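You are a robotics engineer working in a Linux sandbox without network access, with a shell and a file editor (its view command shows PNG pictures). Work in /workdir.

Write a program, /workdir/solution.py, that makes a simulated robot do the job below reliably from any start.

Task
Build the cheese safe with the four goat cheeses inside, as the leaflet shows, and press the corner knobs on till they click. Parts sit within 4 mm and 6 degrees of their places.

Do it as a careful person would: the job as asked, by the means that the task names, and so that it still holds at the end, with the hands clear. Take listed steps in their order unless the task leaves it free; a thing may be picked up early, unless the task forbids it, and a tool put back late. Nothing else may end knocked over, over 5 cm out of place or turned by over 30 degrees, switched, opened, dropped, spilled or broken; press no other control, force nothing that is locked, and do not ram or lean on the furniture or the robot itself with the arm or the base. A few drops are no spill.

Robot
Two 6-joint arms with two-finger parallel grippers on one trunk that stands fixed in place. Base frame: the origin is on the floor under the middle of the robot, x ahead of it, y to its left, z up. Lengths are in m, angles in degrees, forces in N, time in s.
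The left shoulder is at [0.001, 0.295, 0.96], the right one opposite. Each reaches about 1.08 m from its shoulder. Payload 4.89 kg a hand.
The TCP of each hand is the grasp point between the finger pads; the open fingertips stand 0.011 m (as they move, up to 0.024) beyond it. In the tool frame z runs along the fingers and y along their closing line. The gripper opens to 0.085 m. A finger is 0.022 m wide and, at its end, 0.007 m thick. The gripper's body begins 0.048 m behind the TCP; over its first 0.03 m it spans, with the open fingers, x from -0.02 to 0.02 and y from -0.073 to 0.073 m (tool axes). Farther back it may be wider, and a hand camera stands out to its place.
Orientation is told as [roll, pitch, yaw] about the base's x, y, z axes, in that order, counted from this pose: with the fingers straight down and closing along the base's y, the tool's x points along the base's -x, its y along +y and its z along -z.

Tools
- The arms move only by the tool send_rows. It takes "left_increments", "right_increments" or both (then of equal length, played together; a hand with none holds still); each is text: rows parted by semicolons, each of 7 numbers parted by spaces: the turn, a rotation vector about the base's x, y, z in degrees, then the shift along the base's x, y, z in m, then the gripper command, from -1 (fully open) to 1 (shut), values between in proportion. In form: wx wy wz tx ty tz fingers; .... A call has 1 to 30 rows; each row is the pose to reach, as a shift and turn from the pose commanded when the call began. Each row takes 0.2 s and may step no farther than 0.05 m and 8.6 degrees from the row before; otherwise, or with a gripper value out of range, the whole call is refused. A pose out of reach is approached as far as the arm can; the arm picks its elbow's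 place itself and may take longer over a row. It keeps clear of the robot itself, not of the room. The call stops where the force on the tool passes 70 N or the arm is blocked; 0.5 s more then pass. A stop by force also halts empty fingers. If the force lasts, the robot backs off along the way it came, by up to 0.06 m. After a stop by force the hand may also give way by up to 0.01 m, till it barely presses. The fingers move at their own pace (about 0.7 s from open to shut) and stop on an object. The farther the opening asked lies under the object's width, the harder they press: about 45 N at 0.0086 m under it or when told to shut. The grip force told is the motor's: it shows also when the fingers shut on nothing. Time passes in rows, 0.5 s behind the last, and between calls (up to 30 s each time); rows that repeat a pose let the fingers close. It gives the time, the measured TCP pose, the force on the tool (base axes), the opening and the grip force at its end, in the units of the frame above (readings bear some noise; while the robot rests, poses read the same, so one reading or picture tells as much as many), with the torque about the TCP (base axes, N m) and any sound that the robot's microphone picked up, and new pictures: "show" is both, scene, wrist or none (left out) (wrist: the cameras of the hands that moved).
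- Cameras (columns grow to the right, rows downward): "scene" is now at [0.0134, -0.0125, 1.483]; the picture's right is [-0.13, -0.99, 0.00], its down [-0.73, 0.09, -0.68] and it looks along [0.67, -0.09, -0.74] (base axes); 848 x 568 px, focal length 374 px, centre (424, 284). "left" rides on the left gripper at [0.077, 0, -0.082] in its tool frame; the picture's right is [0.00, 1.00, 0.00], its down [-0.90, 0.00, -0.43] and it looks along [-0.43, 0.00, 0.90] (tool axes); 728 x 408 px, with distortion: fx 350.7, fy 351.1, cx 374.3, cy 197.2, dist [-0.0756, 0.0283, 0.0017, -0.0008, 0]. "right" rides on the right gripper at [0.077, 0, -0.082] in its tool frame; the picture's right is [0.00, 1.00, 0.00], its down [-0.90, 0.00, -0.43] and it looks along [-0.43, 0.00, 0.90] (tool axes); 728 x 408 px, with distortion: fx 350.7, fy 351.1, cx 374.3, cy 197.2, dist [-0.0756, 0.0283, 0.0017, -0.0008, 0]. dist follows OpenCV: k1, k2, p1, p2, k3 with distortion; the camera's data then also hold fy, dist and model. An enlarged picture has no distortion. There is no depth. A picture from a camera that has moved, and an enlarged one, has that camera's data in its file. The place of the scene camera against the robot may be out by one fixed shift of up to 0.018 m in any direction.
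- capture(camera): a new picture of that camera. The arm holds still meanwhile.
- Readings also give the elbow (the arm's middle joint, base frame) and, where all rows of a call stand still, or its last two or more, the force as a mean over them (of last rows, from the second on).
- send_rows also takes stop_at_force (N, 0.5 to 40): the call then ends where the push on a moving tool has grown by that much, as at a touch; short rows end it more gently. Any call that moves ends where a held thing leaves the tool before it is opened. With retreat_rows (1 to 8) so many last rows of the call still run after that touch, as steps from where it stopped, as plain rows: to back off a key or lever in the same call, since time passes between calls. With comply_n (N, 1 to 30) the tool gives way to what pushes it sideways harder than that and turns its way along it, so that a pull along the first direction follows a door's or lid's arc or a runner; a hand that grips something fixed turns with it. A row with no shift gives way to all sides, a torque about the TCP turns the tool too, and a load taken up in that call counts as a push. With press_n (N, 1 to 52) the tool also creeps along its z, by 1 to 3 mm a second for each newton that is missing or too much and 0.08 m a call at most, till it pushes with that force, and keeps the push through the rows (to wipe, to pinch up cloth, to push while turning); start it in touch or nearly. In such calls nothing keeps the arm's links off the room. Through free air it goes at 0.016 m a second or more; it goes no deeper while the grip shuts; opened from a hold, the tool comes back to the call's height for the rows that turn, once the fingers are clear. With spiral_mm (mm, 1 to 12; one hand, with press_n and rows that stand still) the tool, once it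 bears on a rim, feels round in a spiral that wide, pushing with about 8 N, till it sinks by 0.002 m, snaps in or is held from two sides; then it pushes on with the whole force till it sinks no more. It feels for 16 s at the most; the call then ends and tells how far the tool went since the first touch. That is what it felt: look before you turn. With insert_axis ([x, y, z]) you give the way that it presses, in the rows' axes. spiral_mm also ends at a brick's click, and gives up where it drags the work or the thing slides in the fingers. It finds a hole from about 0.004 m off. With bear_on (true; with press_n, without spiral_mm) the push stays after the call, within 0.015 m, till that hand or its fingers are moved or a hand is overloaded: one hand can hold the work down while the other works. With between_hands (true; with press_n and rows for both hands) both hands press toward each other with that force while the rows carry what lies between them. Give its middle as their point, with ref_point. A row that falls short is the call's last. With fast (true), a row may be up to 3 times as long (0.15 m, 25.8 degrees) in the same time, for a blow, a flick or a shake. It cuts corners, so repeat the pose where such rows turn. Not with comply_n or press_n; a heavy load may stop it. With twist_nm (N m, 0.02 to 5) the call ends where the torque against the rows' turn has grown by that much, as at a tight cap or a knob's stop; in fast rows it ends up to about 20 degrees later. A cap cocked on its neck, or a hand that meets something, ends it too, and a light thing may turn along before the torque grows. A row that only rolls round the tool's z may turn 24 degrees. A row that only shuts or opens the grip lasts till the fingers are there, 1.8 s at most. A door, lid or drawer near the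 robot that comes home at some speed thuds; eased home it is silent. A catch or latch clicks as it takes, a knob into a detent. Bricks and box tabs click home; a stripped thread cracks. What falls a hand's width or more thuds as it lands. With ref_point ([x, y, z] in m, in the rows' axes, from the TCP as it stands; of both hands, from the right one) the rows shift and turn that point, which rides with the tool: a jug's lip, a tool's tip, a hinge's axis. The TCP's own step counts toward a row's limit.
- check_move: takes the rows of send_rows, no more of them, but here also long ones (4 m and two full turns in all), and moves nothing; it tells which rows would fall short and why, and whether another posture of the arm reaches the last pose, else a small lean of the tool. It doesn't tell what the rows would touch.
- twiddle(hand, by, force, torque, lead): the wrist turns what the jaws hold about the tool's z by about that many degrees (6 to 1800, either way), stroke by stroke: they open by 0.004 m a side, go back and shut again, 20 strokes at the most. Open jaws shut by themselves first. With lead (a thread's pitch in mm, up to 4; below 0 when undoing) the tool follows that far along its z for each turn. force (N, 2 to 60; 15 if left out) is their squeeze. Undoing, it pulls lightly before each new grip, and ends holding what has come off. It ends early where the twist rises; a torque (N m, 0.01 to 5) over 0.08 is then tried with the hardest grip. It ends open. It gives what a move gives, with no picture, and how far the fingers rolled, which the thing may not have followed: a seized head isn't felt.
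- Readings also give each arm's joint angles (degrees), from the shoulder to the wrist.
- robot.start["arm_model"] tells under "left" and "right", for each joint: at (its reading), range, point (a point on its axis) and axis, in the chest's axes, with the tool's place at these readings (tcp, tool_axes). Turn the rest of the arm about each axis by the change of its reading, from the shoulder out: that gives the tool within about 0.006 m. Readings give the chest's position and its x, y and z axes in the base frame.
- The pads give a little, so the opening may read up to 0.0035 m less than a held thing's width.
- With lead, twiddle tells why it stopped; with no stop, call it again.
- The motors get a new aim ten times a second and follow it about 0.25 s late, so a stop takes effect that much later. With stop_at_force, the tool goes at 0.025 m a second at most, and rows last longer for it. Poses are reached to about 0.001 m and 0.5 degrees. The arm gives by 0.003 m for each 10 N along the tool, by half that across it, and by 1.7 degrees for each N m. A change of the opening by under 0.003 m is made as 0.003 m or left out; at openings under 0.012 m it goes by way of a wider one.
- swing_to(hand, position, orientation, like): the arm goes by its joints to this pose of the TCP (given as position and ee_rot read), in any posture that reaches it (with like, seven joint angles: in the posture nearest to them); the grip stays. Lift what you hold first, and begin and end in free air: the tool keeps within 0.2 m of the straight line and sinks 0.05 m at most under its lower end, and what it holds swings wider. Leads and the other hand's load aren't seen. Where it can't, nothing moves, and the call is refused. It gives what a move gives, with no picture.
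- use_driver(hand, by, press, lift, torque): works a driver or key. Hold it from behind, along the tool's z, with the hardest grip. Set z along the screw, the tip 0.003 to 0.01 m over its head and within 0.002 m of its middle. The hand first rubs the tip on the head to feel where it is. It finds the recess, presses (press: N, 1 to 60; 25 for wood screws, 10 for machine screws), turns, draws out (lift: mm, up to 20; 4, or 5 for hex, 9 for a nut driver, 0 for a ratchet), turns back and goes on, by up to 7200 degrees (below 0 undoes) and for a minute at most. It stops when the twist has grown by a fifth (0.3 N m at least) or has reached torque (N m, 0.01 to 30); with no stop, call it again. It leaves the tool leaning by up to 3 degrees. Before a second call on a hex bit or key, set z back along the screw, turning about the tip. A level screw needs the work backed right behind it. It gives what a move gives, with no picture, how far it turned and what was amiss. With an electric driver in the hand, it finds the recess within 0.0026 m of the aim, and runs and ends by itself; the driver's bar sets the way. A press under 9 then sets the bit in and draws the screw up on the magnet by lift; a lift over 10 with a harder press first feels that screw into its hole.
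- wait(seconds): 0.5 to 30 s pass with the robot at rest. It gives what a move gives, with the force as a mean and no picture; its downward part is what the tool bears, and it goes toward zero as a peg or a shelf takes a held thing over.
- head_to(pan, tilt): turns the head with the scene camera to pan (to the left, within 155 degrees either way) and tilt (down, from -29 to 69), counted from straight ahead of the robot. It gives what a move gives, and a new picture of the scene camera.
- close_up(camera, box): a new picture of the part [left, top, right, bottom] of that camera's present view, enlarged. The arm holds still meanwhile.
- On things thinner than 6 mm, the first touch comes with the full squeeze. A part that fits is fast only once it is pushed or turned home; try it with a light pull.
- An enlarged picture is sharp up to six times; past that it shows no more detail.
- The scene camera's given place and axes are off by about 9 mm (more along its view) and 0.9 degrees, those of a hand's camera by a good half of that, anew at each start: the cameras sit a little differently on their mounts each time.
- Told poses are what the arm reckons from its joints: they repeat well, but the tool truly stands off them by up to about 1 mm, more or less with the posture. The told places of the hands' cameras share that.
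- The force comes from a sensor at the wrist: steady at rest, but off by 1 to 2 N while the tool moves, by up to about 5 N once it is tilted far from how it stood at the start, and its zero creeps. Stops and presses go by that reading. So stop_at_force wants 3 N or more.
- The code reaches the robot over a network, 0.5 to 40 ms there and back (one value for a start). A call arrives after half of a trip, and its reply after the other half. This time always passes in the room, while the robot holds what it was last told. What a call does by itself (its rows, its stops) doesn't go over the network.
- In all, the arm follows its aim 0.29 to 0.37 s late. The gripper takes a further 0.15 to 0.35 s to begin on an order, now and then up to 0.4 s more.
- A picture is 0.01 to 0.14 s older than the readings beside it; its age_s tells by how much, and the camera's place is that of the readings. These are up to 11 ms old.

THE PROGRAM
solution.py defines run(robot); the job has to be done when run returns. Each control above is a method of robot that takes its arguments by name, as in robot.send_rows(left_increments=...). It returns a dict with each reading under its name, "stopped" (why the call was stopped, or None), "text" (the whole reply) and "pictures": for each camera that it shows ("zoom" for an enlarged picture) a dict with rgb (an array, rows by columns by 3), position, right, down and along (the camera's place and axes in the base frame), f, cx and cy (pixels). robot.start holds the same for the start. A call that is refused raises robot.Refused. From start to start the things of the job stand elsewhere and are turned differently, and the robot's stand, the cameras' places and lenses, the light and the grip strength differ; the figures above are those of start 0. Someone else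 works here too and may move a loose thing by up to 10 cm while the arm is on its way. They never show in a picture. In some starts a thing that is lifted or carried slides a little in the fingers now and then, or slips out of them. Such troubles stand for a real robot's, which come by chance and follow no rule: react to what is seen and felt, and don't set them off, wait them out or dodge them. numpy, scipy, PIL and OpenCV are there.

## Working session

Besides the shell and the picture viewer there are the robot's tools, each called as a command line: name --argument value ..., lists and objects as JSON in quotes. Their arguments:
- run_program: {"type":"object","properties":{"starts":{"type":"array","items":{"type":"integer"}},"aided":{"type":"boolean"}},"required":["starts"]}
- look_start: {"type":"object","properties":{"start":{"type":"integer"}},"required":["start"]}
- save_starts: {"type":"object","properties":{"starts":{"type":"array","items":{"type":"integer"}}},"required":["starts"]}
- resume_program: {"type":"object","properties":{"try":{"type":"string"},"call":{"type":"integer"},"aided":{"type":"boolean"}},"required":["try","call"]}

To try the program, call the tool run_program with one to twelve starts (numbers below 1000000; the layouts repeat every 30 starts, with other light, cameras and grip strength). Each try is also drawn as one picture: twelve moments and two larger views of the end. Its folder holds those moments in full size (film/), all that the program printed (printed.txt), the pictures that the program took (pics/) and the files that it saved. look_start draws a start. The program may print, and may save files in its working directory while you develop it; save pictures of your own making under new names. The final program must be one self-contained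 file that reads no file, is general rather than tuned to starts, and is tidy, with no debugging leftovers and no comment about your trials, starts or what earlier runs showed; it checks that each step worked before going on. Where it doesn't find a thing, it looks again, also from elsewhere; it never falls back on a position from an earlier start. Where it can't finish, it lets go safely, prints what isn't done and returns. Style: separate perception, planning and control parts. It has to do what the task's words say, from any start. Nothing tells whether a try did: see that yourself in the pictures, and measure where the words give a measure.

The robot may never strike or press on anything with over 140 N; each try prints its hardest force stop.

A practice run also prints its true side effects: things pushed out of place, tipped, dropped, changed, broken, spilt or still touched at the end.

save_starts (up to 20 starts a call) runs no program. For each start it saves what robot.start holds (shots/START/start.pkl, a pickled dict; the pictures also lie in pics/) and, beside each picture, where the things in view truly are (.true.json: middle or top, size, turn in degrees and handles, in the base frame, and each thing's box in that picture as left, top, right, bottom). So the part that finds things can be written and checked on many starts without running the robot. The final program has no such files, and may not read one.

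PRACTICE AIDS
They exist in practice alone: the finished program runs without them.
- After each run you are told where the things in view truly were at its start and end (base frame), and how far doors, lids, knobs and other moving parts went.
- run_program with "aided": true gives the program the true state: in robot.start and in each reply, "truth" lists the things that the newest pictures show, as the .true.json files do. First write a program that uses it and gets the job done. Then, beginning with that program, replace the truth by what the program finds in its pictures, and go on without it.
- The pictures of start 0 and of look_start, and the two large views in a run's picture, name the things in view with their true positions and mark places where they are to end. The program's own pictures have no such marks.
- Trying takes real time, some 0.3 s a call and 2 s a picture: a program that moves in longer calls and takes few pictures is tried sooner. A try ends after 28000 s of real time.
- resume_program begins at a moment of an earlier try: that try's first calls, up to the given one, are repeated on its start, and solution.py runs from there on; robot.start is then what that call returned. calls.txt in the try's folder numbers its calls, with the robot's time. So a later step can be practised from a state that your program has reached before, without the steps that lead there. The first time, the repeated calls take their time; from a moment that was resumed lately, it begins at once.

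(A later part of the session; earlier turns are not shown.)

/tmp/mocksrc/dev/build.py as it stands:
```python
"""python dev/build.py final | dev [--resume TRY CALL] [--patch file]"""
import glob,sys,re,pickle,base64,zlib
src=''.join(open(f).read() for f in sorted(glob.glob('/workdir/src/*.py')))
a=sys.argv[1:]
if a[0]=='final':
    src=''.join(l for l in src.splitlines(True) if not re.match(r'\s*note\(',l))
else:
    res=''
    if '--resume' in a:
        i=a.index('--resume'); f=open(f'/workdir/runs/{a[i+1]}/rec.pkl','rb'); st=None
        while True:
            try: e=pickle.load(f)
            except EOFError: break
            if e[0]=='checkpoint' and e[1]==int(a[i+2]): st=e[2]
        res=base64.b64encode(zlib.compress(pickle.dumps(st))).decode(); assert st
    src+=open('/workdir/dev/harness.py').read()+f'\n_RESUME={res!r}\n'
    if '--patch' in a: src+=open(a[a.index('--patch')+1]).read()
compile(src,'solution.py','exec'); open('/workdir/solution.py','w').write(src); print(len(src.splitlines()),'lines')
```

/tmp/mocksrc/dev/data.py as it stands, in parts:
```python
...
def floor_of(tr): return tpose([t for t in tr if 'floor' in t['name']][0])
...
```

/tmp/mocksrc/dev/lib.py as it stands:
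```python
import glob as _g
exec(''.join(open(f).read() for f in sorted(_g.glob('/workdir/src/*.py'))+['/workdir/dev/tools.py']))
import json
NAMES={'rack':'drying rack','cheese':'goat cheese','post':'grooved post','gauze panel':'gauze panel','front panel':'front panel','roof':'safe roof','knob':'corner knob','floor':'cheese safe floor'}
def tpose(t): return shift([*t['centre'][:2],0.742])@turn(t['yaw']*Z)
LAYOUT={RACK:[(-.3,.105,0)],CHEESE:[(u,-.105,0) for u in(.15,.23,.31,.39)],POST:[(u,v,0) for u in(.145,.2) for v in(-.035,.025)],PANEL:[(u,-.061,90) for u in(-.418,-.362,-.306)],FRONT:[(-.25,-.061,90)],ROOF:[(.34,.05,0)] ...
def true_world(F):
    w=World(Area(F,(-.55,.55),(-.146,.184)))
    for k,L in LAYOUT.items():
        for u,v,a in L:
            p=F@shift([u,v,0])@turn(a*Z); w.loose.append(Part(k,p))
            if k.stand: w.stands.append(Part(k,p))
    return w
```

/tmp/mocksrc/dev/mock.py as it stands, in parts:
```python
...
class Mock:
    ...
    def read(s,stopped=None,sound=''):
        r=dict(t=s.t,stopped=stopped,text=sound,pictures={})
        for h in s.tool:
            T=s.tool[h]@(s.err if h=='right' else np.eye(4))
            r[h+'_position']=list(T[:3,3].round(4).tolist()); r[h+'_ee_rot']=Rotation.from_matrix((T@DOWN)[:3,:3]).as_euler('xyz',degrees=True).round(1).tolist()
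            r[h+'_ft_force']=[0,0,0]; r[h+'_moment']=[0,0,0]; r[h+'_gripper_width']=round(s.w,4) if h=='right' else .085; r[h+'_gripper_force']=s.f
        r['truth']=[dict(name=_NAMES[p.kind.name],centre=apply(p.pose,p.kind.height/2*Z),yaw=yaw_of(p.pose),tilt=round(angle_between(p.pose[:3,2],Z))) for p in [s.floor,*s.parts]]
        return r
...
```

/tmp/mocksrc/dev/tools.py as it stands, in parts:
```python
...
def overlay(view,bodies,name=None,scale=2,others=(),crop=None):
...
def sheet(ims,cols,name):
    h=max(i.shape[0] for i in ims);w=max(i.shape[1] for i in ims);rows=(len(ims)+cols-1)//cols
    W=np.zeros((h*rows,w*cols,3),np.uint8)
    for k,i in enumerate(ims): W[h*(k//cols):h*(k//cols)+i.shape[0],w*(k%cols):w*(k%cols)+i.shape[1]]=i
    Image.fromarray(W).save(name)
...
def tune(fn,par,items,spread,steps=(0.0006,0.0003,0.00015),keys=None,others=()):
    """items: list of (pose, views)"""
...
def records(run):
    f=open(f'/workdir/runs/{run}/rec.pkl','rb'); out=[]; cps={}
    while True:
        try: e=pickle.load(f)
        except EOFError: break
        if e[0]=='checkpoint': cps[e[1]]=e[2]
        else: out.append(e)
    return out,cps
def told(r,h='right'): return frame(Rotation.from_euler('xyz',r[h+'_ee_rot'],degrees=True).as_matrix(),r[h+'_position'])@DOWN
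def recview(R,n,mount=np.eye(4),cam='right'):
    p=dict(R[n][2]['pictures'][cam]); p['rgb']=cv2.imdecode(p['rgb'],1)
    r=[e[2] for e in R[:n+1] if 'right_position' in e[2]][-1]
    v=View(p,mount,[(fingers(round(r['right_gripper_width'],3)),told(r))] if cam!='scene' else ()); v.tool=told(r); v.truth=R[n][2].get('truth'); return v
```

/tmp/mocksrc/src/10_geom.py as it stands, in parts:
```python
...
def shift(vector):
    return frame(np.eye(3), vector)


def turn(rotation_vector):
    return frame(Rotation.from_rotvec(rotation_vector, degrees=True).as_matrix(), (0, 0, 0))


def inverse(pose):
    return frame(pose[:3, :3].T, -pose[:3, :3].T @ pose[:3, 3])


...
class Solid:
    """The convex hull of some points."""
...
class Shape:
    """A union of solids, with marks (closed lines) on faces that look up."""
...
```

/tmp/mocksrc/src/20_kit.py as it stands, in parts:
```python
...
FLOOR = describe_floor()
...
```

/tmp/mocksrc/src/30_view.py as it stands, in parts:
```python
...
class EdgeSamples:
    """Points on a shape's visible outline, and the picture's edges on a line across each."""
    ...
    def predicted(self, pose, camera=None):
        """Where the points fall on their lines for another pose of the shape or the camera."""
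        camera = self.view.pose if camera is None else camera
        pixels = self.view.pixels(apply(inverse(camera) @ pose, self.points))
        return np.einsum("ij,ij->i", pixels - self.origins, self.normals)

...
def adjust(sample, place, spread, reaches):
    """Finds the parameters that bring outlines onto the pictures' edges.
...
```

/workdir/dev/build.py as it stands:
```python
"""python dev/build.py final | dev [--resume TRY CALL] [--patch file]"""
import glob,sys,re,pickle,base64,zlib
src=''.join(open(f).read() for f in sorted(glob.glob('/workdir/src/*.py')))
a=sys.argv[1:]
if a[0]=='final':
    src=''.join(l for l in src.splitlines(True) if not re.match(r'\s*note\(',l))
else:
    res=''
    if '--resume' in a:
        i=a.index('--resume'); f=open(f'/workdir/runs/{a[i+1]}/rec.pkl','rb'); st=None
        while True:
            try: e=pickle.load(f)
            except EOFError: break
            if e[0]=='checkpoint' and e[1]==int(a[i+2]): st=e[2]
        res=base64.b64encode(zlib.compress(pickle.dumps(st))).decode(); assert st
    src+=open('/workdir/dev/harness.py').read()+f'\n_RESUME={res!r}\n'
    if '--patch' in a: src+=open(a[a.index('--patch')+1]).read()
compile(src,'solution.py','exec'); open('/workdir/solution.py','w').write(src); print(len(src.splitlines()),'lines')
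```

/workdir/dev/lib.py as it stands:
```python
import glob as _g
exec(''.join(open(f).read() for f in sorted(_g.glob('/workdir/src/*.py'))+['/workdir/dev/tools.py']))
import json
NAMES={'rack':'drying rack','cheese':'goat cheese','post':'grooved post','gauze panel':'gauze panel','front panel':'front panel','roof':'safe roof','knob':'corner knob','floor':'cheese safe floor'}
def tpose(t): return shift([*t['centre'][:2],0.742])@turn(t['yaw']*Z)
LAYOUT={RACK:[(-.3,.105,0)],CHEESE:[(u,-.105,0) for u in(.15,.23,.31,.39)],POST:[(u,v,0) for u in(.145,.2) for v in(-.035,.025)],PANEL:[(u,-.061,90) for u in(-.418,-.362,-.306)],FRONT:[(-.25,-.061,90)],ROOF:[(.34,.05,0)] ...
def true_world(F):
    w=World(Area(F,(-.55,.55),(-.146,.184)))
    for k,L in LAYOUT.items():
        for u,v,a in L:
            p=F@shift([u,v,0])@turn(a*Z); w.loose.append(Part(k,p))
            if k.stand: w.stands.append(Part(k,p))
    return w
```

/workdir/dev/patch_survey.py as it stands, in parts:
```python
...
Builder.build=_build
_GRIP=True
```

```bash
cd /workdir; sed -i 's/^_GRIP=True/_GRIP=False/' dev/patch_survey.py; python dev/build.py dev --patch dev/patch_survey.py
```

```text
1841 lines
```

run_program --starts '[310,311,312,313,314,315,316,317,318,319,320,321]' --aided true

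```text
start 310: the program ran to its end; ended at 24 s after 20 calls; force stops 0; side effects: none; picture: runs/011_start310/film.png
truly, at the start (base frame, m): cheese safe floor middle [0.825, -0.266, 0.757], turned -45.0 degrees; drying rack middle [0.687, 0.02, 0.776], turned -45.0 degrees; goat cheese middle [0.857, -0.446, 0.753], turned -45.0 degrees; goat cheese middle [0.913, -0.503, 0.753], turned -45.0 degrees; goat cheese middle [0.97, -0.559, 0.753], turned -45.0 degrees; goat cheese middle [1.027, -0.616, 0.753], turned -45.0 degrees; grooved post middle [0.903, -0.393, 0.82], turned -45.0 degrees; grooved post middle [0.942, -0.432, 0.82], turned -45.0 degrees; grooved post middle [0.945, -0.351, 0.82], turned -45.0 degrees; grooved post middle [0.984, -0.39, 0.82], turned -45.0 degrees; gauze panel middle [0.485, -0.015, 0.801], turned 45.0 degrees; gauze panel middle [0.525, -0.054, 0.801], turned 45.0 degrees; gauze panel middle [0.564, -0.094, 0.801], turned 45.0 degrees; front panel middle [0.608, -0.137, 0.801], turned 45.0 degrees; safe roof middle [1.101, -0.471, 0.762], turned -45.0 degrees; corner knob middle [0.611, -0.205, 0.753], turned -45.0 degrees
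truly, at the end (base frame, m): cheese safe floor middle [0.825, -0.266, 0.757], turned -45.0 degrees; drying rack middle [0.687, 0.02, 0.776], turned -45.0 degrees; goat cheese middle [0.857, -0.446, 0.753], turned -45.0 degrees; goat cheese middle [0.913, -0.503, 0.753], turned -45.0 degrees; goat cheese middle [0.97, -0.559, 0.753], turned -45.0 degrees; goat cheese middle [1.027, -0.616, 0.753], turned -45.0 degrees; grooved post middle [0.903, -0.393, 0.82], turned -45.0 degrees; grooved post middle [0.942, -0.432, 0.82], turned -45.0 degrees; grooved post middle [0.945, -0.351, 0.82], turned -45.0 degrees; grooved post middle [0.984, -0.39, 0.82], turned -45.0 degrees; gauze panel middle [0.485, -0.015, 0.801], turned 45.0 degrees; gauze panel middle [0.525, -0.054, 0.801], turned 45.0 degrees; gauze panel middle [0.564, -0.094, 0.801], turned 45.0 degrees; front panel middle [0.608, -0.137, 0.801], turned 45.0 degrees; safe roof middle [1.101, -0.471, 0.762], turned -45.0 degrees; corner knob middle [0.611, -0.205, 0.753], turned -45.0 degrees
The cheese safe is built.
end: calls 20 t 23.8 cpu 2

start 311: the program ran to its end; ended at 22 s after 20 calls; force stops 0; side effects: none; picture: runs/011_start311/film.png
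truly, at the start (base frame, m): cheese safe floor middle [0.803, -0.259, 0.757], turned -44.0 degrees; drying rack middle [0.66, 0.025, 0.776], turned -44.0 degrees; goat cheese middle [0.838, -0.439, 0.753], turned -44.0 degrees; goat cheese middle [0.896, -0.494, 0.753], turned -44.0 degrees; goat cheese middle [0.954, -0.55, 0.753], turned -44.0 degrees; goat cheese middle [1.011, -0.605, 0.753], turned -44.0 degrees; grooved post middle [0.883, -0.385, 0.82], turned -44.0 degrees; grooved post middle [0.923, -0.423, 0.82], turned -44.0 degrees; grooved post middle [0.925, -0.342, 0.82], turned -44.0 degrees; grooved post middle [0.965, -0.38, 0.82], turned -44.0 degrees; gauze panel middle [0.459, -0.014, 0.801], turned 46.0 degrees; gauze panel middle [0.499, -0.053, 0.801], turned 46.0 degrees; gauze panel middle [0.54, -0.092, 0.801], turned 46.0 degrees; front panel middle [0.584, -0.134, 0.801], turned 46.0 degrees; safe roof middle [1.083, -0.459, 0.762], turned -44.0 degrees; corner knob middle [0.588, -0.202, 0.753], turned -44.0 degrees
truly, at the end (base frame, m): cheese safe floor middle [0.803, -0.259, 0.757], turned -44.0 degrees; drying rack middle [0.66, 0.025, 0.776], turned -44.0 degrees; goat cheese middle [0.838, -0.439, 0.753], turned -44.0 degrees; goat cheese middle [0.896, -0.494, 0.753], turned -44.0 degrees; goat cheese middle [0.954, -0.55, 0.753], turned -44.0 degrees; goat cheese middle [1.011, -0.605, 0.753], turned -44.0 degrees; grooved post middle [0.883, -0.385, 0.82], turned -44.0 degrees; grooved post middle [0.923, -0.423, 0.82], turned -44.0 degrees; grooved post middle [0.925, -0.342, 0.82], turned -44.0 degrees; grooved post middle [0.965, -0.38, 0.82], turned -44.0 degrees; gauze panel middle [0.459, -0.014, 0.801],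 turned 46.0 degrees; gauze panel middle [0.499, -0.053, 0.801], turned 46.0 degrees; gauze panel middle [0.54, -0.092, 0.801], turned 46.0 degrees; front panel middle [0.584, -0.134, 0.801], turned 46.0 degrees; safe roof middle [1.083, -0.459, 0.762], turned -44.0 degrees; corner knob middle [0.588, -0.202, 0.753], turned -44.0 degrees
The cheese safe is built.
end: calls 20 t 22.2 cpu 2

start 312: the program ran to its end; ended at 22 s after 20 calls; force stops 0; side effects: none; picture: runs/011_start312/film.png
truly, at the start (base frame, m): cheese safe floor middle [0.816, -0.263, 0.757], turned -45.0 degrees; drying rack middle [0.676, 0.023, 0.776], turned -45.0 degrees; goat cheese middle [0.849, -0.443, 0.753], turned -45.0 degrees; goat cheese middle [0.905, -0.499, 0.753], turned -45.0 degrees; goat cheese middle [0.962, -0.555, 0.753], turned -45.0 degrees; goat cheese middle [1.019, -0.612, 0.753], turned -45.0 degrees; grooved post middle [0.894, -0.39, 0.82], turned -45.0 degrees; grooved post middle [0.933, -0.428, 0.82], turned -45.0 degrees; grooved post middle [0.936, -0.347, 0.82], turned -45.0 degrees; grooved post middle [0.976, -0.386, 0.82], turned -45.0 degrees; gauze panel middle [0.475, -0.013, 0.801], turned 45.0 degrees; gauze panel middle [0.515, -0.052, 0.801], turned 45.0 degrees; gauze panel middle [0.555, -0.092, 0.801], turned 45.0 degrees; front panel middle [0.598, -0.134, 0.801], turned 45.0 degrees; safe roof middle [1.093, -0.466, 0.762], turned -45.0 degrees; corner knob middle [0.601, -0.202, 0.753], turned -45.0 degrees
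truly, at the end (base frame, m): cheese safe floor middle [0.816, -0.263, 0.757], turned -45.0 degrees; drying rack middle [0.676, 0.023, 0.776], turned -45.0 degrees; goat cheese middle [0.849, -0.443, 0.753], turned -45.0 degrees; goat cheese middle [0.905, -0.499, 0.753], turned -45.0 degrees; goat cheese middle [0.962, -0.555, 0.753], turned -45.0 degrees; goat cheese middle [1.019, -0.612, 0.753], turned -45.0 degrees; grooved post middle [0.894, -0.39, 0.82], turned -45.0 degrees; grooved post middle [0.933, -0.428, 0.82], turned -45.0 degrees; grooved post middle [0.936, -0.347, 0.82], turned -45.0 degrees; grooved post middle [0.976, -0.386, 0.82], turned -45.0 degrees; gauze panel middle [0.475, -0.013, 0.801], turned 45.0 degrees; gauze panel middle [0.515, -0.052, 0.801], turned 45.0 degrees; gauze panel middle [0.555, -0.092, 0.801], turned 45.0 degrees; front panel middle [0.598, -0.134, 0.801], turned 45.0 degrees; safe roof middle [1.093, -0.466, 0.762], turned -45.0 degrees; corner knob middle [0.601, -0.202, 0.753], turned -45.0 degrees
The cheese safe is built.
end: calls 20 t 22.2 cpu 2

start 313: the program ran to its end; ended at 24 s after 20 calls; force stops 0; side effects: none; picture: runs/011_start313/film.png
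truly, at the start (base frame, m): cheese safe floor middle [0.816, -0.279, 0.757], turned -45.0 degrees; drying rack middle [0.678, 0.007, 0.776], turned -45.0 degrees; goat cheese middle [0.848, -0.459, 0.753], turned -45.0 degrees; goat cheese middle [0.904, -0.516, 0.753], turned -45.0 degrees; goat cheese middle [0.961, -0.572, 0.753], turned -45.0 degrees; goat cheese middle [1.017, -0.629, 0.753], turned -45.0 degrees; grooved post middle [0.894, -0.406, 0.82], turned -45.0 degrees; grooved post middle [0.932, -0.445, 0.82], turned -45.0 degrees; grooved post middle [0.936, -0.364, 0.82], turned -45.0 degrees; grooved post middle [0.975, -0.403, 0.82], turned -45.0 degrees; gauze panel middle [0.476, -0.027, 0.801], turned 45.0 degrees; gauze panel middle [0.516, -0.067, 0.801], turned 45.0 degrees; gauze panel middle [0.556, -0.106, 0.801], turned 45.0 degrees; front panel middle [0.599, -0.15, 0.801], turned 45.0 degrees; safe roof middle [1.092, -0.484, 0.762], turned -45.0 degrees; corner knob middle [0.601, -0.217, 0.753], turned -45.0 degrees
truly, at the end (base frame, m): cheese safe floor middle [0.816, -0.279, 0.757], turned -45.0 degrees; drying rack middle [0.678, 0.007, 0.776], turned -45.0 degrees; goat cheese middle [0.848, -0.459, 0.753], turned -45.0 degrees; goat cheese middle [0.904, -0.516, 0.753], turned -45.0 degrees; goat cheese middle [0.961, -0.572, 0.753], turned -45.0 degrees; goat cheese middle [1.017, -0.629, 0.753], turned -45.0 degrees; grooved post middle [0.894, -0.406, 0.82], turned -45.0 degrees; grooved post middle [0.932, -0.445, 0.82], turned -45.0 degrees; grooved post middle [0.936, -0.364, 0.82], turned -45.0 degrees; grooved post middle [0.975, -0.403, 0.82], turned -45.0 degrees; gauze panel middle [0.476, -0.027, 0.801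], turned 45.0 degrees; gauze panel middle [0.516, -0.067, 0.801], turned 45.0 degrees; gauze panel middle [0.556, -0.106, 0.801], turned 45.0 degrees; front panel middle [0.599, -0.15, 0.801], turned 45.0 degrees; safe roof middle [1.092, -0.484, 0.762], turned -45.0 degrees; corner knob middle [0.601, -0.217, 0.753], turned -45.0 degrees
The cheese safe is built.
end: calls 20 t 23.6 cpu 2

start 314: the program ran to its end; ended at 26 s after 20 calls; force stops 0; side effects: none; picture: runs/011_start314/film.png
truly, at the start (base frame, m): cheese safe floor middle [0.816, -0.284, 0.757], turned -45.0 degrees; drying rack middle [0.679, 0.002, 0.776], turned -45.0 degrees; goat cheese middle [0.848, -0.465, 0.753], turned -45.0 degrees; goat cheese middle [0.904, -0.521, 0.753], turned -45.0 degrees; goat cheese middle [0.961, -0.578, 0.753], turned -45.0 degrees; goat cheese middle [1.017, -0.635, 0.753], turned -45.0 degrees; grooved post middle [0.894, -0.412, 0.82], turned -45.0 degrees; grooved post middle [0.933, -0.451, 0.82], turned -45.0 degrees; grooved post middle [0.936, -0.369, 0.82], turned -45.0 degrees; grooved post middle [0.975, -0.408, 0.82], turned -45.0 degrees; gauze panel middle [0.477, -0.032, 0.801], turned 45.0 degrees; gauze panel middle [0.517, -0.072, 0.801], turned 45.0 degrees; gauze panel middle [0.556, -0.111, 0.801], turned 45.0 degrees; front panel middle [0.599, -0.155, 0.801], turned 45.0 degrees; safe roof middle [1.092, -0.49, 0.762], turned -45.0 degrees; corner knob middle [0.602, -0.222, 0.753], turned -45.0 degrees
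truly, at the end (base frame, m): cheese safe floor middle [0.816, -0.284, 0.757], turned -45.0 degrees; drying rack middle [0.679, 0.002, 0.776], turned -45.0 degrees; goat cheese middle [0.848, -0.465, 0.753], turned -45.0 degrees; goat cheese middle [0.904, -0.521, 0.753], turned -45.0 degrees; goat cheese middle [0.961, -0.578, 0.753], turned -45.0 degrees; goat cheese middle [1.017, -0.635, 0.753], turned -45.0 degrees; grooved post middle [0.894, -0.412, 0.82], turned -45.0 degrees; grooved post middle [0.933, -0.451, 0.82], turned -45.0 degrees; grooved post middle [0.936, -0.369, 0.82], turned -45.0 degrees; grooved post middle [0.975, -0.408, 0.82], turned -45.0 degrees; gauze panel middle [0.477, -0.032, 0.801], turned 45.0 degrees; gauze panel middle [0.517, -0.072, 0.801], turned 45.0 degrees; gauze panel middle [0.556, -0.111, 0.801], turned 45.0 degrees; front panel middle [0.599, -0.155, 0.801], turned 45.0 degrees; safe roof middle [1.092, -0.49, 0.762], turned -45.0 degrees; corner knob middle [0.602, -0.222, 0.753], turned -45.0 degrees
The cheese safe is built.
end: calls 20 t 25.7 cpu 2

start 315: the program ran to its end; ended at 26 s after 20 calls; force stops 0; side effects: none; picture: runs/011_start315/film.png
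truly, at the start (base frame, m): cheese safe floor middle [0.816, -0.26, 0.757], turned -45.0 degrees; drying rack middle [0.68, 0.027, 0.776], turned -45.0 degrees; goat cheese middle [0.847, -0.441, 0.753], turned -45.0 degrees; goat cheese middle [0.903, -0.498, 0.753], turned -45.0 degrees; goat cheese middle [0.959, -0.555, 0.753], turned -45.0 degrees; goat cheese middle [1.016, -0.612, 0.753], turned -45.0 degrees; grooved post middle [0.893, -0.388, 0.82], turned -45.0 degrees; grooved post middle [0.932, -0.427, 0.82], turned -45.0 degrees; grooved post middle [0.936, -0.346, 0.82], turned -45.0 degrees; grooved post middle [0.975, -0.385, 0.82], turned -45.0 degrees; gauze panel middle [0.478, -0.007, 0.801], turned 45.0 degrees; gauze panel middle [0.518, -0.047, 0.801], turned 45.0 degrees; gauze panel middle [0.557, -0.086, 0.801], turned 45.0 degrees; front panel middle [0.6, -0.13, 0.801], turned 45.0 degrees; safe roof middle [1.091, -0.467, 0.762], turned -45.0 degrees; corner knob middle [0.602, -0.198, 0.753], turned -45.0 degrees
truly, at the end (base frame, m): cheese safe floor middle [0.816, -0.26, 0.757], turned -45.0 degrees; drying rack middle [0.68, 0.027, 0.776], turned -45.0 degrees; goat cheese middle [0.847, -0.441, 0.753], turned -45.0 degrees; goat cheese middle [0.903, -0.498, 0.753], turned -45.0 degrees; goat cheese middle [0.959, -0.555, 0.753], turned -45.0 degrees; goat cheese middle [1.016, -0.612, 0.753], turned -45.0 degrees; grooved post middle [0.893, -0.388, 0.82], turned -45.0 degrees; grooved post middle [0.932, -0.427, 0.82], turned -45.0 degrees; grooved post middle [0.936, -0.346, 0.82], turned -45.0 degrees; grooved post middle [0.975, -0.385, 0.82], turned -45.0 degrees; gauze panel middle [0.478, -0.007, 0.801],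 turned 45.0 degrees; gauze panel middle [0.518, -0.047, 0.801], turned 45.0 degrees; gauze panel middle [0.557, -0.086, 0.801], turned 45.0 degrees; front panel middle [0.6, -0.13, 0.801], turned 45.0 degrees; safe roof middle [1.091, -0.467, 0.762], turned -45.0 degrees; corner knob middle [0.602, -0.198, 0.753], turned -45.0 degrees
The cheese safe is built.
end: calls 20 t 25.7 cpu 2

start 316: the program ran to its end; ended at 23 s after 20 calls; force stops 0; side effects: none; picture: runs/011_start316/film.png
truly, at the start (base frame, m): cheese safe floor middle [0.826, -0.294, 0.757], turned -45.0 degrees; drying rack middle [0.687, -0.008, 0.776], turned -45.0 degrees; goat cheese middle [0.859, -0.474, 0.753], turned -45.0 degrees; goat cheese middle [0.916, -0.53, 0.753], turned -45.0 degrees; goat cheese middle [0.972, -0.586, 0.753], turned -45.0 degrees; goat cheese middle [1.029, -0.643, 0.753], turned -45.0 degrees; grooved post middle [0.905, -0.421, 0.82], turned -45.0 degrees; grooved post middle [0.944, -0.459, 0.82], turned -45.0 degrees; grooved post middle [0.947, -0.378, 0.82], turned -45.0 degrees; grooved post middle [0.986, -0.417, 0.82], turned -45.0 degrees; gauze panel middle [0.486, -0.043, 0.801], turned 45.0 degrees; gauze panel middle [0.526, -0.083, 0.801], turned 45.0 degrees; gauze panel middle [0.565, -0.122, 0.801], turned 45.0 degrees; front panel middle [0.609, -0.165, 0.801], turned 45.0 degrees; safe roof middle [1.103, -0.498, 0.762], turned -45.0 degrees; corner knob middle [0.612, -0.233, 0.753], turned -45.0 degrees
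truly, at the end (base frame, m): cheese safe floor middle [0.826, -0.294, 0.757], turned -45.0 degrees; drying rack middle [0.687, -0.008, 0.776], turned -45.0 degrees; goat cheese middle [0.859, -0.474, 0.753], turned -45.0 degrees; goat cheese middle [0.916, -0.53, 0.753], turned -45.0 degrees; goat cheese middle [0.972, -0.586, 0.753], turned -45.0 degrees; goat cheese middle [1.029, -0.643, 0.753], turned -45.0 degrees; grooved post middle [0.905, -0.421, 0.82], turned -45.0 degrees; grooved post middle [0.944, -0.459, 0.82], turned -45.0 degrees; grooved post middle [0.947, -0.378, 0.82], turned -45.0 degrees; grooved post middle [0.986, -0.417, 0.82], turned -45.0 degrees; gauze panel middle [0.486, -0.043, 0.801], turned 45.0 degrees; gauze panel middle [0.526, -0.083, 0.801], turned 45.0 degrees; gauze panel middle [0.565, -0.122, 0.801], turned 45.0 degrees; front panel middle [0.609, -0.165, 0.801], turned 45.0 degrees; safe roof middle [1.103, -0.498, 0.762], turned -45.0 degrees; corner knob middle [0.612, -0.233, 0.753], turned -45.0 degrees
The cheese safe is built.
end: calls 20 t 23.1 cpu 2

start 317: the program ran to its end; ended at 25 s after 20 calls; force stops 0; side effects: none; picture: runs/011_start317/film.png
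truly, at the start (base frame, m): cheese safe floor middle [0.814, -0.274, 0.757], turned -44.0 degrees; drying rack middle [0.673, 0.011, 0.776], turned -44.0 degrees; goat cheese middle [0.847, -0.454, 0.753], turned -44.0 degrees; goat cheese middle [0.905, -0.51, 0.753], turned -44.0 degrees; goat cheese middle [0.962, -0.566, 0.753], turned -44.0 degrees; goat cheese middle [1.019, -0.622, 0.753], turned -44.0 degrees; grooved post middle [0.893, -0.4, 0.82], turned -44.0 degrees; grooved post middle [0.932, -0.439, 0.82], turned -44.0 degrees; grooved post middle [0.935, -0.357, 0.82], turned -44.0 degrees; grooved post middle [0.974, -0.396, 0.82], turned -44.0 degrees; gauze panel middle [0.472, -0.025, 0.801], turned 46.0 degrees; gauze panel middle [0.512, -0.065, 0.801], turned 46.0 degrees; gauze panel middle [0.552, -0.104, 0.801], turned 46.0 degrees; front panel middle [0.595, -0.146, 0.801], turned 46.0 degrees; safe roof middle [1.092, -0.476, 0.762], turned -44.0 degrees; corner knob middle [0.599, -0.214, 0.753], turned -44.0 degrees
truly, at the end (base frame, m): cheese safe floor middle [0.814, -0.274, 0.757], turned -44.0 degrees; drying rack middle [0.673, 0.011, 0.776], turned -44.0 degrees; goat cheese middle [0.847, -0.454, 0.753], turned -44.0 degrees; goat cheese middle [0.905, -0.51, 0.753], turned -44.0 degrees; goat cheese middle [0.962, -0.566, 0.753], turned -44.0 degrees; goat cheese middle [1.019, -0.622, 0.753], turned -44.0 degrees; grooved post middle [0.893, -0.4, 0.82], turned -44.0 degrees; grooved post middle [0.932, -0.439, 0.82], turned -44.0 degrees; grooved post middle [0.935, -0.357, 0.82], turned -44.0 degrees; grooved post middle [0.974, -0.396, 0.82], turned -44.0 degrees; gauze panel middle [0.472, -0.025, 0.801],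 turned 46.0 degrees; gauze panel middle [0.512, -0.065, 0.801], turned 46.0 degrees; gauze panel middle [0.552, -0.104, 0.801], turned 46.0 degrees; front panel middle [0.595, -0.146, 0.801], turned 46.0 degrees; safe roof middle [1.092, -0.476, 0.762], turned -44.0 degrees; corner knob middle [0.599, -0.214, 0.753], turned -44.0 degrees
The cheese safe is built.
end: calls 20 t 25.0 cpu 2

start 318: the program ran to its end; ended at 24 s after 20 calls; force stops 0; side effects: none; picture: runs/011_start318/film.png
truly, at the start (base frame, m): cheese safe floor middle [0.818, -0.286, 0.757], turned -45.0 degrees; drying rack middle [0.68, 0.001, 0.776], turned -45.0 degrees; goat cheese middle [0.85, -0.466, 0.753], turned -45.0 degrees; goat cheese middle [0.907, -0.522, 0.753], turned -45.0 degrees; goat cheese middle [0.963, -0.579, 0.753], turned -45.0 degrees; goat cheese middle [1.02, -0.635, 0.753], turned -45.0 degrees; grooved post middle [0.896, -0.413, 0.82], turned -45.0 degrees; grooved post middle [0.935, -0.452, 0.82], turned -45.0 degrees; grooved post middle [0.938, -0.37, 0.82], turned -45.0 degrees; grooved post middle [0.977, -0.409, 0.82], turned -45.0 degrees; gauze panel middle [0.478, -0.034, 0.801], turned 45.0 degrees; gauze panel middle [0.518, -0.074, 0.801], turned 45.0 degrees; gauze panel middle [0.558, -0.113, 0.801], turned 45.0 degrees; front panel middle [0.601, -0.156, 0.801], turned 45.0 degrees; safe roof middle [1.094, -0.49, 0.762], turned -45.0 degrees; corner knob middle [0.604, -0.224, 0.753], turned -45.0 degrees
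truly, at the end (base frame, m): cheese safe floor middle [0.818, -0.286, 0.757], turned -45.0 degrees; drying rack middle [0.68, 0.001, 0.776], turned -45.0 degrees; goat cheese middle [0.85, -0.466, 0.753], turned -45.0 degrees; goat cheese middle [0.907, -0.522, 0.753], turned -45.0 degrees; goat cheese middle [0.963, -0.579, 0.753], turned -45.0 degrees; goat cheese middle [1.02, -0.635, 0.753], turned -45.0 degrees; grooved post middle [0.896, -0.413, 0.82], turned -45.0 degrees; grooved post middle [0.935, -0.452, 0.82], turned -45.0 degrees; grooved post middle [0.938, -0.37, 0.82], turned -45.0 degrees; grooved post middle [0.977, -0.409, 0.82], turned -45.0 degrees; gauze panel middle [0.478, -0.034, 0.801], turned 45.0 degrees; gauze panel middle [0.518, -0.074, 0.801], turned 45.0 degrees; gauze panel middle [0.558, -0.113, 0.801], turned 45.0 degrees; front panel middle [0.601, -0.156, 0.801], turned 45.0 degrees; safe roof middle [1.094, -0.49, 0.762], turned -45.0 degrees; corner knob middle [0.604, -0.224, 0.753], turned -45.0 degrees
The cheese safe is built.
end: calls 20 t 23.6 cpu 2

start 319: the program ran to its end; ended at 23 s after 20 calls; force stops 0; side effects: none; picture: runs/011_start319/film.png
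truly, at the start (base frame, m): cheese safe floor middle [0.814, -0.27, 0.757], turned -45.0 degrees; drying rack middle [0.675, 0.017, 0.776], turned -45.0 degrees; goat cheese middle [0.845, -0.45, 0.753], turned -45.0 degrees; goat cheese middle [0.902, -0.506, 0.753], turned -45.0 degrees; goat cheese middle [0.959, -0.563, 0.753], turned -45.0 degrees; goat cheese middle [1.015, -0.619, 0.753], turned -45.0 degrees; grooved post middle [0.891, -0.397, 0.82], turned -45.0 degrees; grooved post middle [0.93, -0.436, 0.82], turned -45.0 degrees; grooved post middle [0.934, -0.354, 0.82], turned -45.0 degrees; grooved post middle [0.973, -0.393, 0.82], turned -45.0 degrees; gauze panel middle [0.474, -0.018, 0.801], turned 45.0 degrees; gauze panel middle [0.514, -0.058, 0.801], turned 45.0 degrees; gauze panel middle [0.553, -0.097, 0.801], turned 45.0 degrees; front panel middle [0.596, -0.14, 0.801], turned 45.0 degrees; safe roof middle [1.089, -0.474, 0.762], turned -45.0 degrees; corner knob middle [0.599, -0.208, 0.753], turned -45.0 degrees
truly, at the end (base frame, m): cheese safe floor middle [0.814, -0.27, 0.757], turned -45.0 degrees; drying rack middle [0.675, 0.017, 0.776], turned -45.0 degrees; goat cheese middle [0.845, -0.45, 0.753], turned -45.0 degrees; goat cheese middle [0.902, -0.506, 0.753], turned -45.0 degrees; goat cheese middle [0.959, -0.563, 0.753], turned -45.0 degrees; goat cheese middle [1.015, -0.619, 0.753], turned -45.0 degrees; grooved post middle [0.891, -0.397, 0.82], turned -45.0 degrees; grooved post middle [0.93, -0.436, 0.82], turned -45.0 degrees; grooved post middle [0.934, -0.354, 0.82], turned -45.0 degrees; grooved post middle [0.973, -0.393, 0.82], turned -45.0 degrees; gauze panel middle [0.474, -0.018, 0.801],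 turned 45.0 degrees; gauze panel middle [0.514, -0.058, 0.801], turned 45.0 degrees; gauze panel middle [0.553, -0.097, 0.801], turned 45.0 degrees; front panel middle [0.596, -0.14, 0.801], turned 45.0 degrees; safe roof middle [1.089, -0.474, 0.762], turned -45.0 degrees; corner knob middle [0.599, -0.208, 0.753], turned -45.0 degrees
The cheese safe is built.
end: calls 20 t 23.4 cpu 2

start 320: the program ran to its end; ended at 23 s after 20 calls; force stops 0; side effects: none; picture: runs/011_start320/film.png
truly, at the start (base frame, m): cheese safe floor middle [0.807, -0.272, 0.757], turned -44.0 degrees; drying rack middle [0.667, 0.013, 0.776], turned -44.0 degrees; goat cheese middle [0.841, -0.452, 0.753], turned -44.0 degrees; goat cheese middle [0.898, -0.508, 0.753], turned -44.0 degrees; goat cheese middle [0.955, -0.564, 0.753], turned -44.0 degrees; goat cheese middle [1.012, -0.62, 0.753], turned -44.0 degrees; grooved post middle [0.886, -0.398, 0.82], turned -44.0 degrees; grooved post middle [0.925, -0.437, 0.82], turned -44.0 degrees; grooved post middle [0.928, -0.356, 0.82], turned -44.0 degrees; grooved post middle [0.967, -0.394, 0.82], turned -44.0 degrees; gauze panel middle [0.465, -0.024, 0.801], turned 46.0 degrees; gauze panel middle [0.505, -0.063, 0.801], turned 46.0 degrees; gauze panel middle [0.545, -0.102, 0.801], turned 46.0 degrees; front panel middle [0.589, -0.145, 0.801], turned 46.0 degrees; safe roof middle [1.085, -0.474, 0.762], turned -44.0 degrees; corner knob middle [0.592, -0.213, 0.753], turned -44.0 degrees
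truly, at the end (base frame, m): cheese safe floor middle [0.807, -0.272, 0.757], turned -44.0 degrees; drying rack middle [0.667, 0.013, 0.776], turned -44.0 degrees; goat cheese middle [0.841, -0.452, 0.753], turned -44.0 degrees; goat cheese middle [0.898, -0.508, 0.753], turned -44.0 degrees; goat cheese middle [0.955, -0.564, 0.753], turned -44.0 degrees; goat cheese middle [1.012, -0.62, 0.753], turned -44.0 degrees; grooved post middle [0.886, -0.398, 0.82], turned -44.0 degrees; grooved post middle [0.925, -0.437, 0.82], turned -44.0 degrees; grooved post middle [0.928, -0.356, 0.82], turned -44.0 degrees; grooved post middle [0.967, -0.394, 0.82], turned -44.0 degrees; gauze panel middle [0.465, -0.024, 0.801], turned 46.0 degrees; gauze panel middle [0.505, -0.063, 0.801], turned 46.0 degrees; gauze panel middle [0.545, -0.102, 0.801], turned 46.0 degrees; front panel middle [0.589, -0.145, 0.801], turned 46.0 degrees; safe roof middle [1.085, -0.474, 0.762], turned -44.0 degrees; corner knob middle [0.592, -0.213, 0.753], turned -44.0 degrees
The cheese safe is built.
end: calls 20 t 23.4 cpu 2

start 321: the program ran to its end; ended at 24 s after 20 calls; force stops 0; side effects: none; picture: runs/011_start321/film.png
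truly, at the start (base frame, m): cheese safe floor middle [0.792, -0.261, 0.757], turned -46.0 degrees; drying rack middle [0.657, 0.027, 0.776], turned -46.0 degrees; goat cheese middle [0.822, -0.441, 0.753], turned -46.0 degrees; goat cheese middle [0.879, -0.498, 0.753], turned -46.0 degrees; goat cheese middle [0.935, -0.556, 0.753], turned -46.0 degrees; goat cheese middle [0.991, -0.613, 0.753], turned -46.0 degrees; grooved post middle [0.869, -0.389, 0.82], turned -46.0 degrees; grooved post middle [0.907, -0.428, 0.82], turned -46.0 degrees; grooved post middle [0.912, -0.347, 0.82], turned -46.0 degrees; grooved post middle [0.95, -0.386, 0.82], turned -46.0 degrees; gauze panel middle [0.455, -0.006, 0.801], turned 44.0 degrees; gauze panel middle [0.494, -0.046, 0.801], turned 44.0 degrees; gauze panel middle [0.534, -0.086, 0.801], turned 44.0 degrees; front panel middle [0.576, -0.129, 0.801], turned 44.0 degrees; safe roof middle [1.066, -0.468, 0.762], turned -46.0 degrees; corner knob middle [0.579, -0.197, 0.753], turned -46.0 degrees
truly, at the end (base frame, m): cheese safe floor middle [0.792, -0.261, 0.757], turned -46.0 degrees; drying rack middle [0.657, 0.027, 0.776], turned -46.0 degrees; goat cheese middle [0.822, -0.441, 0.753], turned -46.0 degrees; goat cheese middle [0.879, -0.498, 0.753], turned -46.0 degrees; goat cheese middle [0.935, -0.556, 0.753], turned -46.0 degrees; goat cheese middle [0.991, -0.613, 0.753], turned -46.0 degrees; grooved post middle [0.869, -0.389, 0.82], turned -46.0 degrees; grooved post middle [0.907, -0.428, 0.82], turned -46.0 degrees; grooved post middle [0.912, -0.347, 0.82], turned -46.0 degrees; grooved post middle [0.95, -0.386, 0.82], turned -46.0 degrees; gauze panel middle [0.455, -0.006, 0.801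], turned 44.0 degrees; gauze panel middle [0.494, -0.046, 0.801], turned 44.0 degrees; gauze panel middle [0.534, -0.086, 0.801], turned 44.0 degrees; front panel middle [0.576, -0.129, 0.801], turned 44.0 degrees; safe roof middle [1.066, -0.468, 0.762], turned -46.0 degrees; corner knob middle [0.579, -0.197, 0.753], turned -46.0 degrees
The cheese safe is built.
end: calls 20 t 23.7 cpu 2
```

```bash
cd /workdir; cat >> dev/data.py <<'E'
SURVEYS=[os.path.basename(p) for p in sorted(glob.glob('/workdir/runs/0*_start*')) if os.path.basename(p)[:3] in('008','010','011') or os.path.basename(p) in('009_start304','009_start306')]
def survey_views(run):
    """Raw wrist views of a recorded survey (mount = identity), the true floor, and the records."""
    R,c=records(run); n=5 if run[:3] in('008','009') else 9
    idx=[i for i,e in enumerate(R) if e[0]=='capture' and e[1]['camera']=='right'][:n]
    tr=sum([R[i][2].get('truth') or [] for i in idx],[])
    return [recview(R,i) for i in idx],floor_of(tr),R
def true_mount(vs,F):
    def posed(v): return F@shift(v[:3])@turn(v[3:6])
    def mounted(v): return shift(v[6:9])@turn(v[9:])
    def sample(v,r):
        for w in vs: w.mount=mounted(v)
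        return [EdgeSamples(w,FLOOR.shape,posed(v),(),r) for w in vs]
    v,q,l=adjust(sample,lambda v,g:g.predicted(posed(v),g.view.told@mounted(v)),(.0007,.0007,.00001,.2,.2,.4,.006,.006,.006,.7,.7,.7),(0.02,0.012,0.005,0.002,0.001))
    for w in vs: w.mount=mounted(v)
    return mounted(v),posed(v),q
E
cat > dev/b4.py <<'E'
exec(open('/workdir/dev/data.py').read())
out={}; ims=[]
for run in SURVEYS:
    vs,F,R=survey_views(run); M,P,q=true_mount(vs,F); out[run]=(M,P)
    print(run,(M[:3,3]*1000).round(1),Rotation.from_matrix(M[:3,:3]).as_rotvec(degrees=True).round(2),round(q,2),vs[0].focal,(inverse(vs[0].tool)@vs[0].told)[:3,3])
    if len(ims)<4:
        v=vs[0]; h=v.hand; v.hand=[]; ims.append(overlay(v,h,scale=2,crop=(60,250,700,408))); v.hand=h
pickle.dump(out,open('/workdir/dev/mounts.pkl','wb'))
sheet(ims,1,'/workdir/view/a.png')
E
python dev/b4.py
```

```text
008_start201 [0.6 1.6 3.2] [-0.01 -0.32  0.16] 0.89 [350.7 351.1] [ 0.0759 -0.001  -0.0811]
008_start202 [ 2.5  6.  14.1] [-0.18 -0.43 -0.26] 0.94 [350.7 351.1] [ 0.0774 -0.0008 -0.0816]
008_start203 [ 0.   4.7 -3.9] [ 0.1  -0.44  0.16] 0.85 [350.7 351.1] [ 0.0781 -0.0001 -0.0816]
009_start304 [-0.1 -4.7 -5.6] [-0.13 -0.01  0.05] 0.88 [350.7 351.1] [ 0.0762  0.0009 -0.0812]
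009_start306 [ -2.7   0.8 -10.3] [-0.49  0.04 -0.01] 0.88 [350.7 351.1] [ 0.077  -0.0011 -0.0812]
010_start305 [ 0.6 -0.3 -2.7] [-0.11  0.37  0.04] 0.87 [350.7 351.1] [ 0.0768 -0.0006 -0.0813]
010_start307 [ 1.  -3.7 -7.2] [-0.28 -0.11 -0.22] 0.88 [350.7 351.1] [ 0.0778  0.0004 -0.0815]
010_start308 [-0.5  3.   0.9] [ 0.16 -0.06 -0.1 ] 0.89 [350.7 351.1] [ 0.0772  0.0009 -0.0814]
011_start310 [-2.6  3.8  5.6] [0.22 0.25 0.86] 0.89 [350.7 351.1] [ 0.0775 -0.0003 -0.0816]
011_start311 [-5.8 -1.4 15.7] [-0.22  0.51  0.77] 0.89 [350.7 351.1] [ 0.0776  0.0004 -0.0813]
011_start312 [ 0.3 -1.3 -2.2] [-0.34  0.17  0.33] 0.85 [350.7 351.1] [ 0.0766 -0.0008 -0.0813]
011_start313 [ 1.8  0.2 -6.5] [-0.15 -0.44 -0.37] 0.86 [350.7 351.1] [ 0.0779 -0.0001 -0.0812]
011_start314 [-7.5 -2.6 -7.6] [-0.34 -0.14  0.19] 0.88 [350.7 351.1] [ 0.0761  0.0005 -0.081 ]
011_start315 [ 2.7 -3.  -8.3] [-0.08 -0.78 -0.29] 0.89 [350.7 351.1] [ 0.0773 -0.0009 -0.0817]
011_start316 [ 1.5 -3.1  6.1] [-0.12 -0.15  0.53] 0.9 [350.7 351.1] [ 0.0773 -0.0012 -0.0813]
011_start317 [1.1 4.4 2.4] [0.25 0.14 0.22] 0.86 [350.7 351.1] [ 0.0773 -0.0003 -0.0815]
011_start318 [-2.2  1.6 -0.9] [ 0.3  -0.04 -0.13] 0.87 [350.7 351.1] [ 0.0782  0.0006 -0.0813]
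011_start319 [-2.8  3.5 12. ] [0.03 0.42 0.38] 0.9 [350.7 351.1] [ 0.076  -0.0002 -0.0812]
011_start320 [-2.4  5.4 -3.7] [ 0.03  0.34 -0.02] 0.89 [350.7 351.1] [ 0.0765  0.0006 -0.0813]
011_start321 [ 1.1  5.2 -6.2] [-0.11 -0.34 -0.09] 0.88 [350.7 351.1] [ 0.0769 -0.0005 -0.0814]
```

View /workdir/view/a.png

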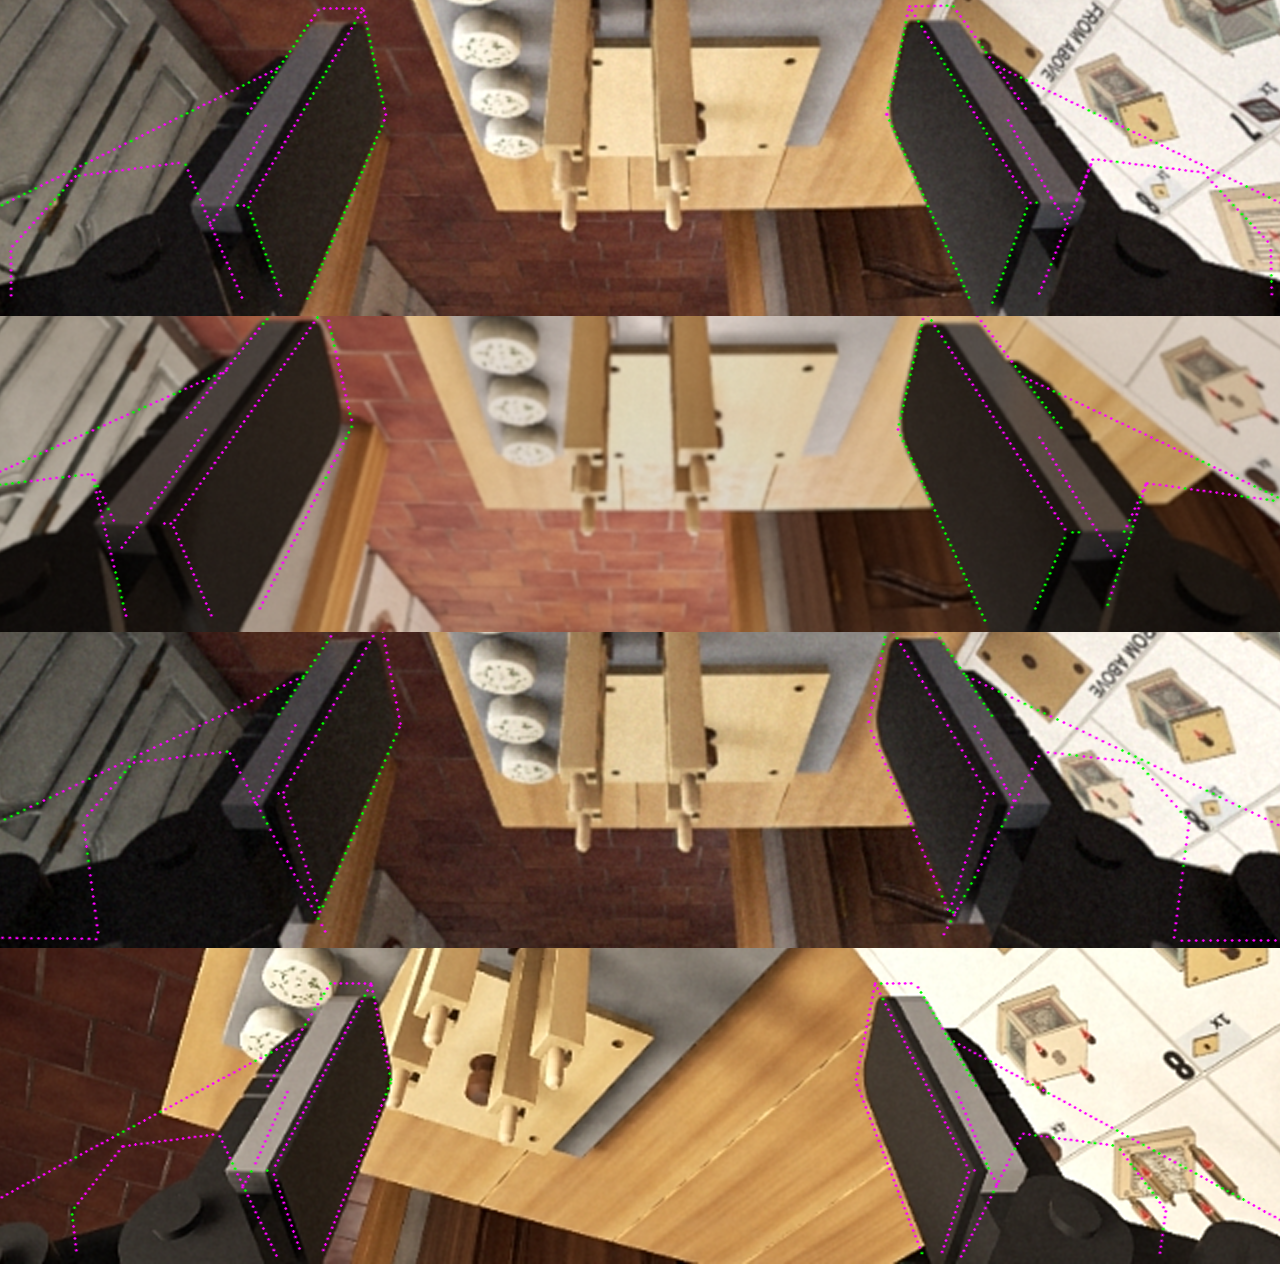

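```bash
cd /workdir; cat > dev/b5.py <<'E'
exec(open('/workdir/dev/data.py').read())
MT=pickle.load(open('/workdir/dev/mounts.pkl','rb'))
V=[]
for run in SURVEYS:
    vs,F,R=survey_views(run)
    for v in vs[:5:2]:
        v.mount=MT[run][0]; v.hand=[]; V.append((run,v))
def pads(hw,inner,outer,tip,base,r):
    prof=[(hw,base),*[(hw-r+r*np.cos(a),tip-r+r*np.sin(a)) for a in np.radians((0,30,60,90))]]
    return Shape([Solid([(a*x,s*y,z) for a in(-1,1) for x,z in prof for y in(inner,outer)]) for s in(-1,1)])
par=dict(hw=0.011,inner=0.0425,outer=0.05,tip=0.011,base=-0.0265,r=0.004)
by={}
for run,v in V: by.setdefault(run,[]).append(v)
# express everything in the tool frame
for run,v in V: v.told=inverse(v.tool)@v.told
items=[(np.eye(4),vs) for vs in by.values()]
for it in range(2):
    par,P=tune(pads,par,items,(.002,.002,.002,.05,.05,.05),steps=(0.0005,0.0002)); 
    D=np.array([p[:3,3] for p in P])*1000; print(par,D.mean(0),D.std(0))
    items=[(p,i[1]) for p,i in zip(P,items)]
for run,d in zip(by,D): print(run,d.round(1))
sheet([overlay(i[1][0],[(pads(**par),i[0])],scale=2,crop=(60,240,700,408)) for i in items[2:6]],1,'/workdir/view/a.png')
E
time python dev/b5.py
```

```text
{'hw': 0.011, 'inner': 0.0425, 'outer': 0.049, 'tip': 0.0107, 'base': -0.0265, 'r': 0.0051} [ 0.7317  0.032  -0.6708] [0.6968 0.7285 0.5091]
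{'hw': 0.011, 'inner': 0.0425, 'outer': 0.049, 'tip': 0.0107, 'base': -0.0265, 'r': 0.0049} [ 0.7299  0.0382 -0.6792] [0.6869 0.7248 0.5099]
008_start201 [ 1.4  0.1 -0.3]
008_start202 [ 1.4  1.  -0.3]
008_start203 [ 0.1  1.  -1.4]
009_start304 [ 0.  -0.8 -0.3]
009_start306 [ 1.6 -0.2 -0.7]
010_start305 [ 0.8 -0.2 -0.3]
010_start307 [ 0.9  0.9 -0.5]
010_start308 [-0.6  0.1 -0.2]
011_start310 [ 0.8  0.8 -0.1]
011_start311 [ 2.1 -0.9 -1. ]
011_start312 [ 1.  -0.9 -2. ]
011_start313 [ 0.5  1.  -0.4]
011_start314 [-0.6 -0.3 -0.4]
011_start315 [ 1.1  0.2 -0.3]
011_start316 [ 1.5 -0.2 -0.7]
011_start317 [ 0.9  0.8 -0.6]
011_start318 [ 0.   0.7 -1.4]
011_start319 [ 0.3 -1.4 -0.8]
011_start320 [ 0.5 -0.7 -1.5]
011_start321 [ 1.  -0.  -0.4]
real	0m37.944s
user	0m37.622s
sys	0m0.520s
```

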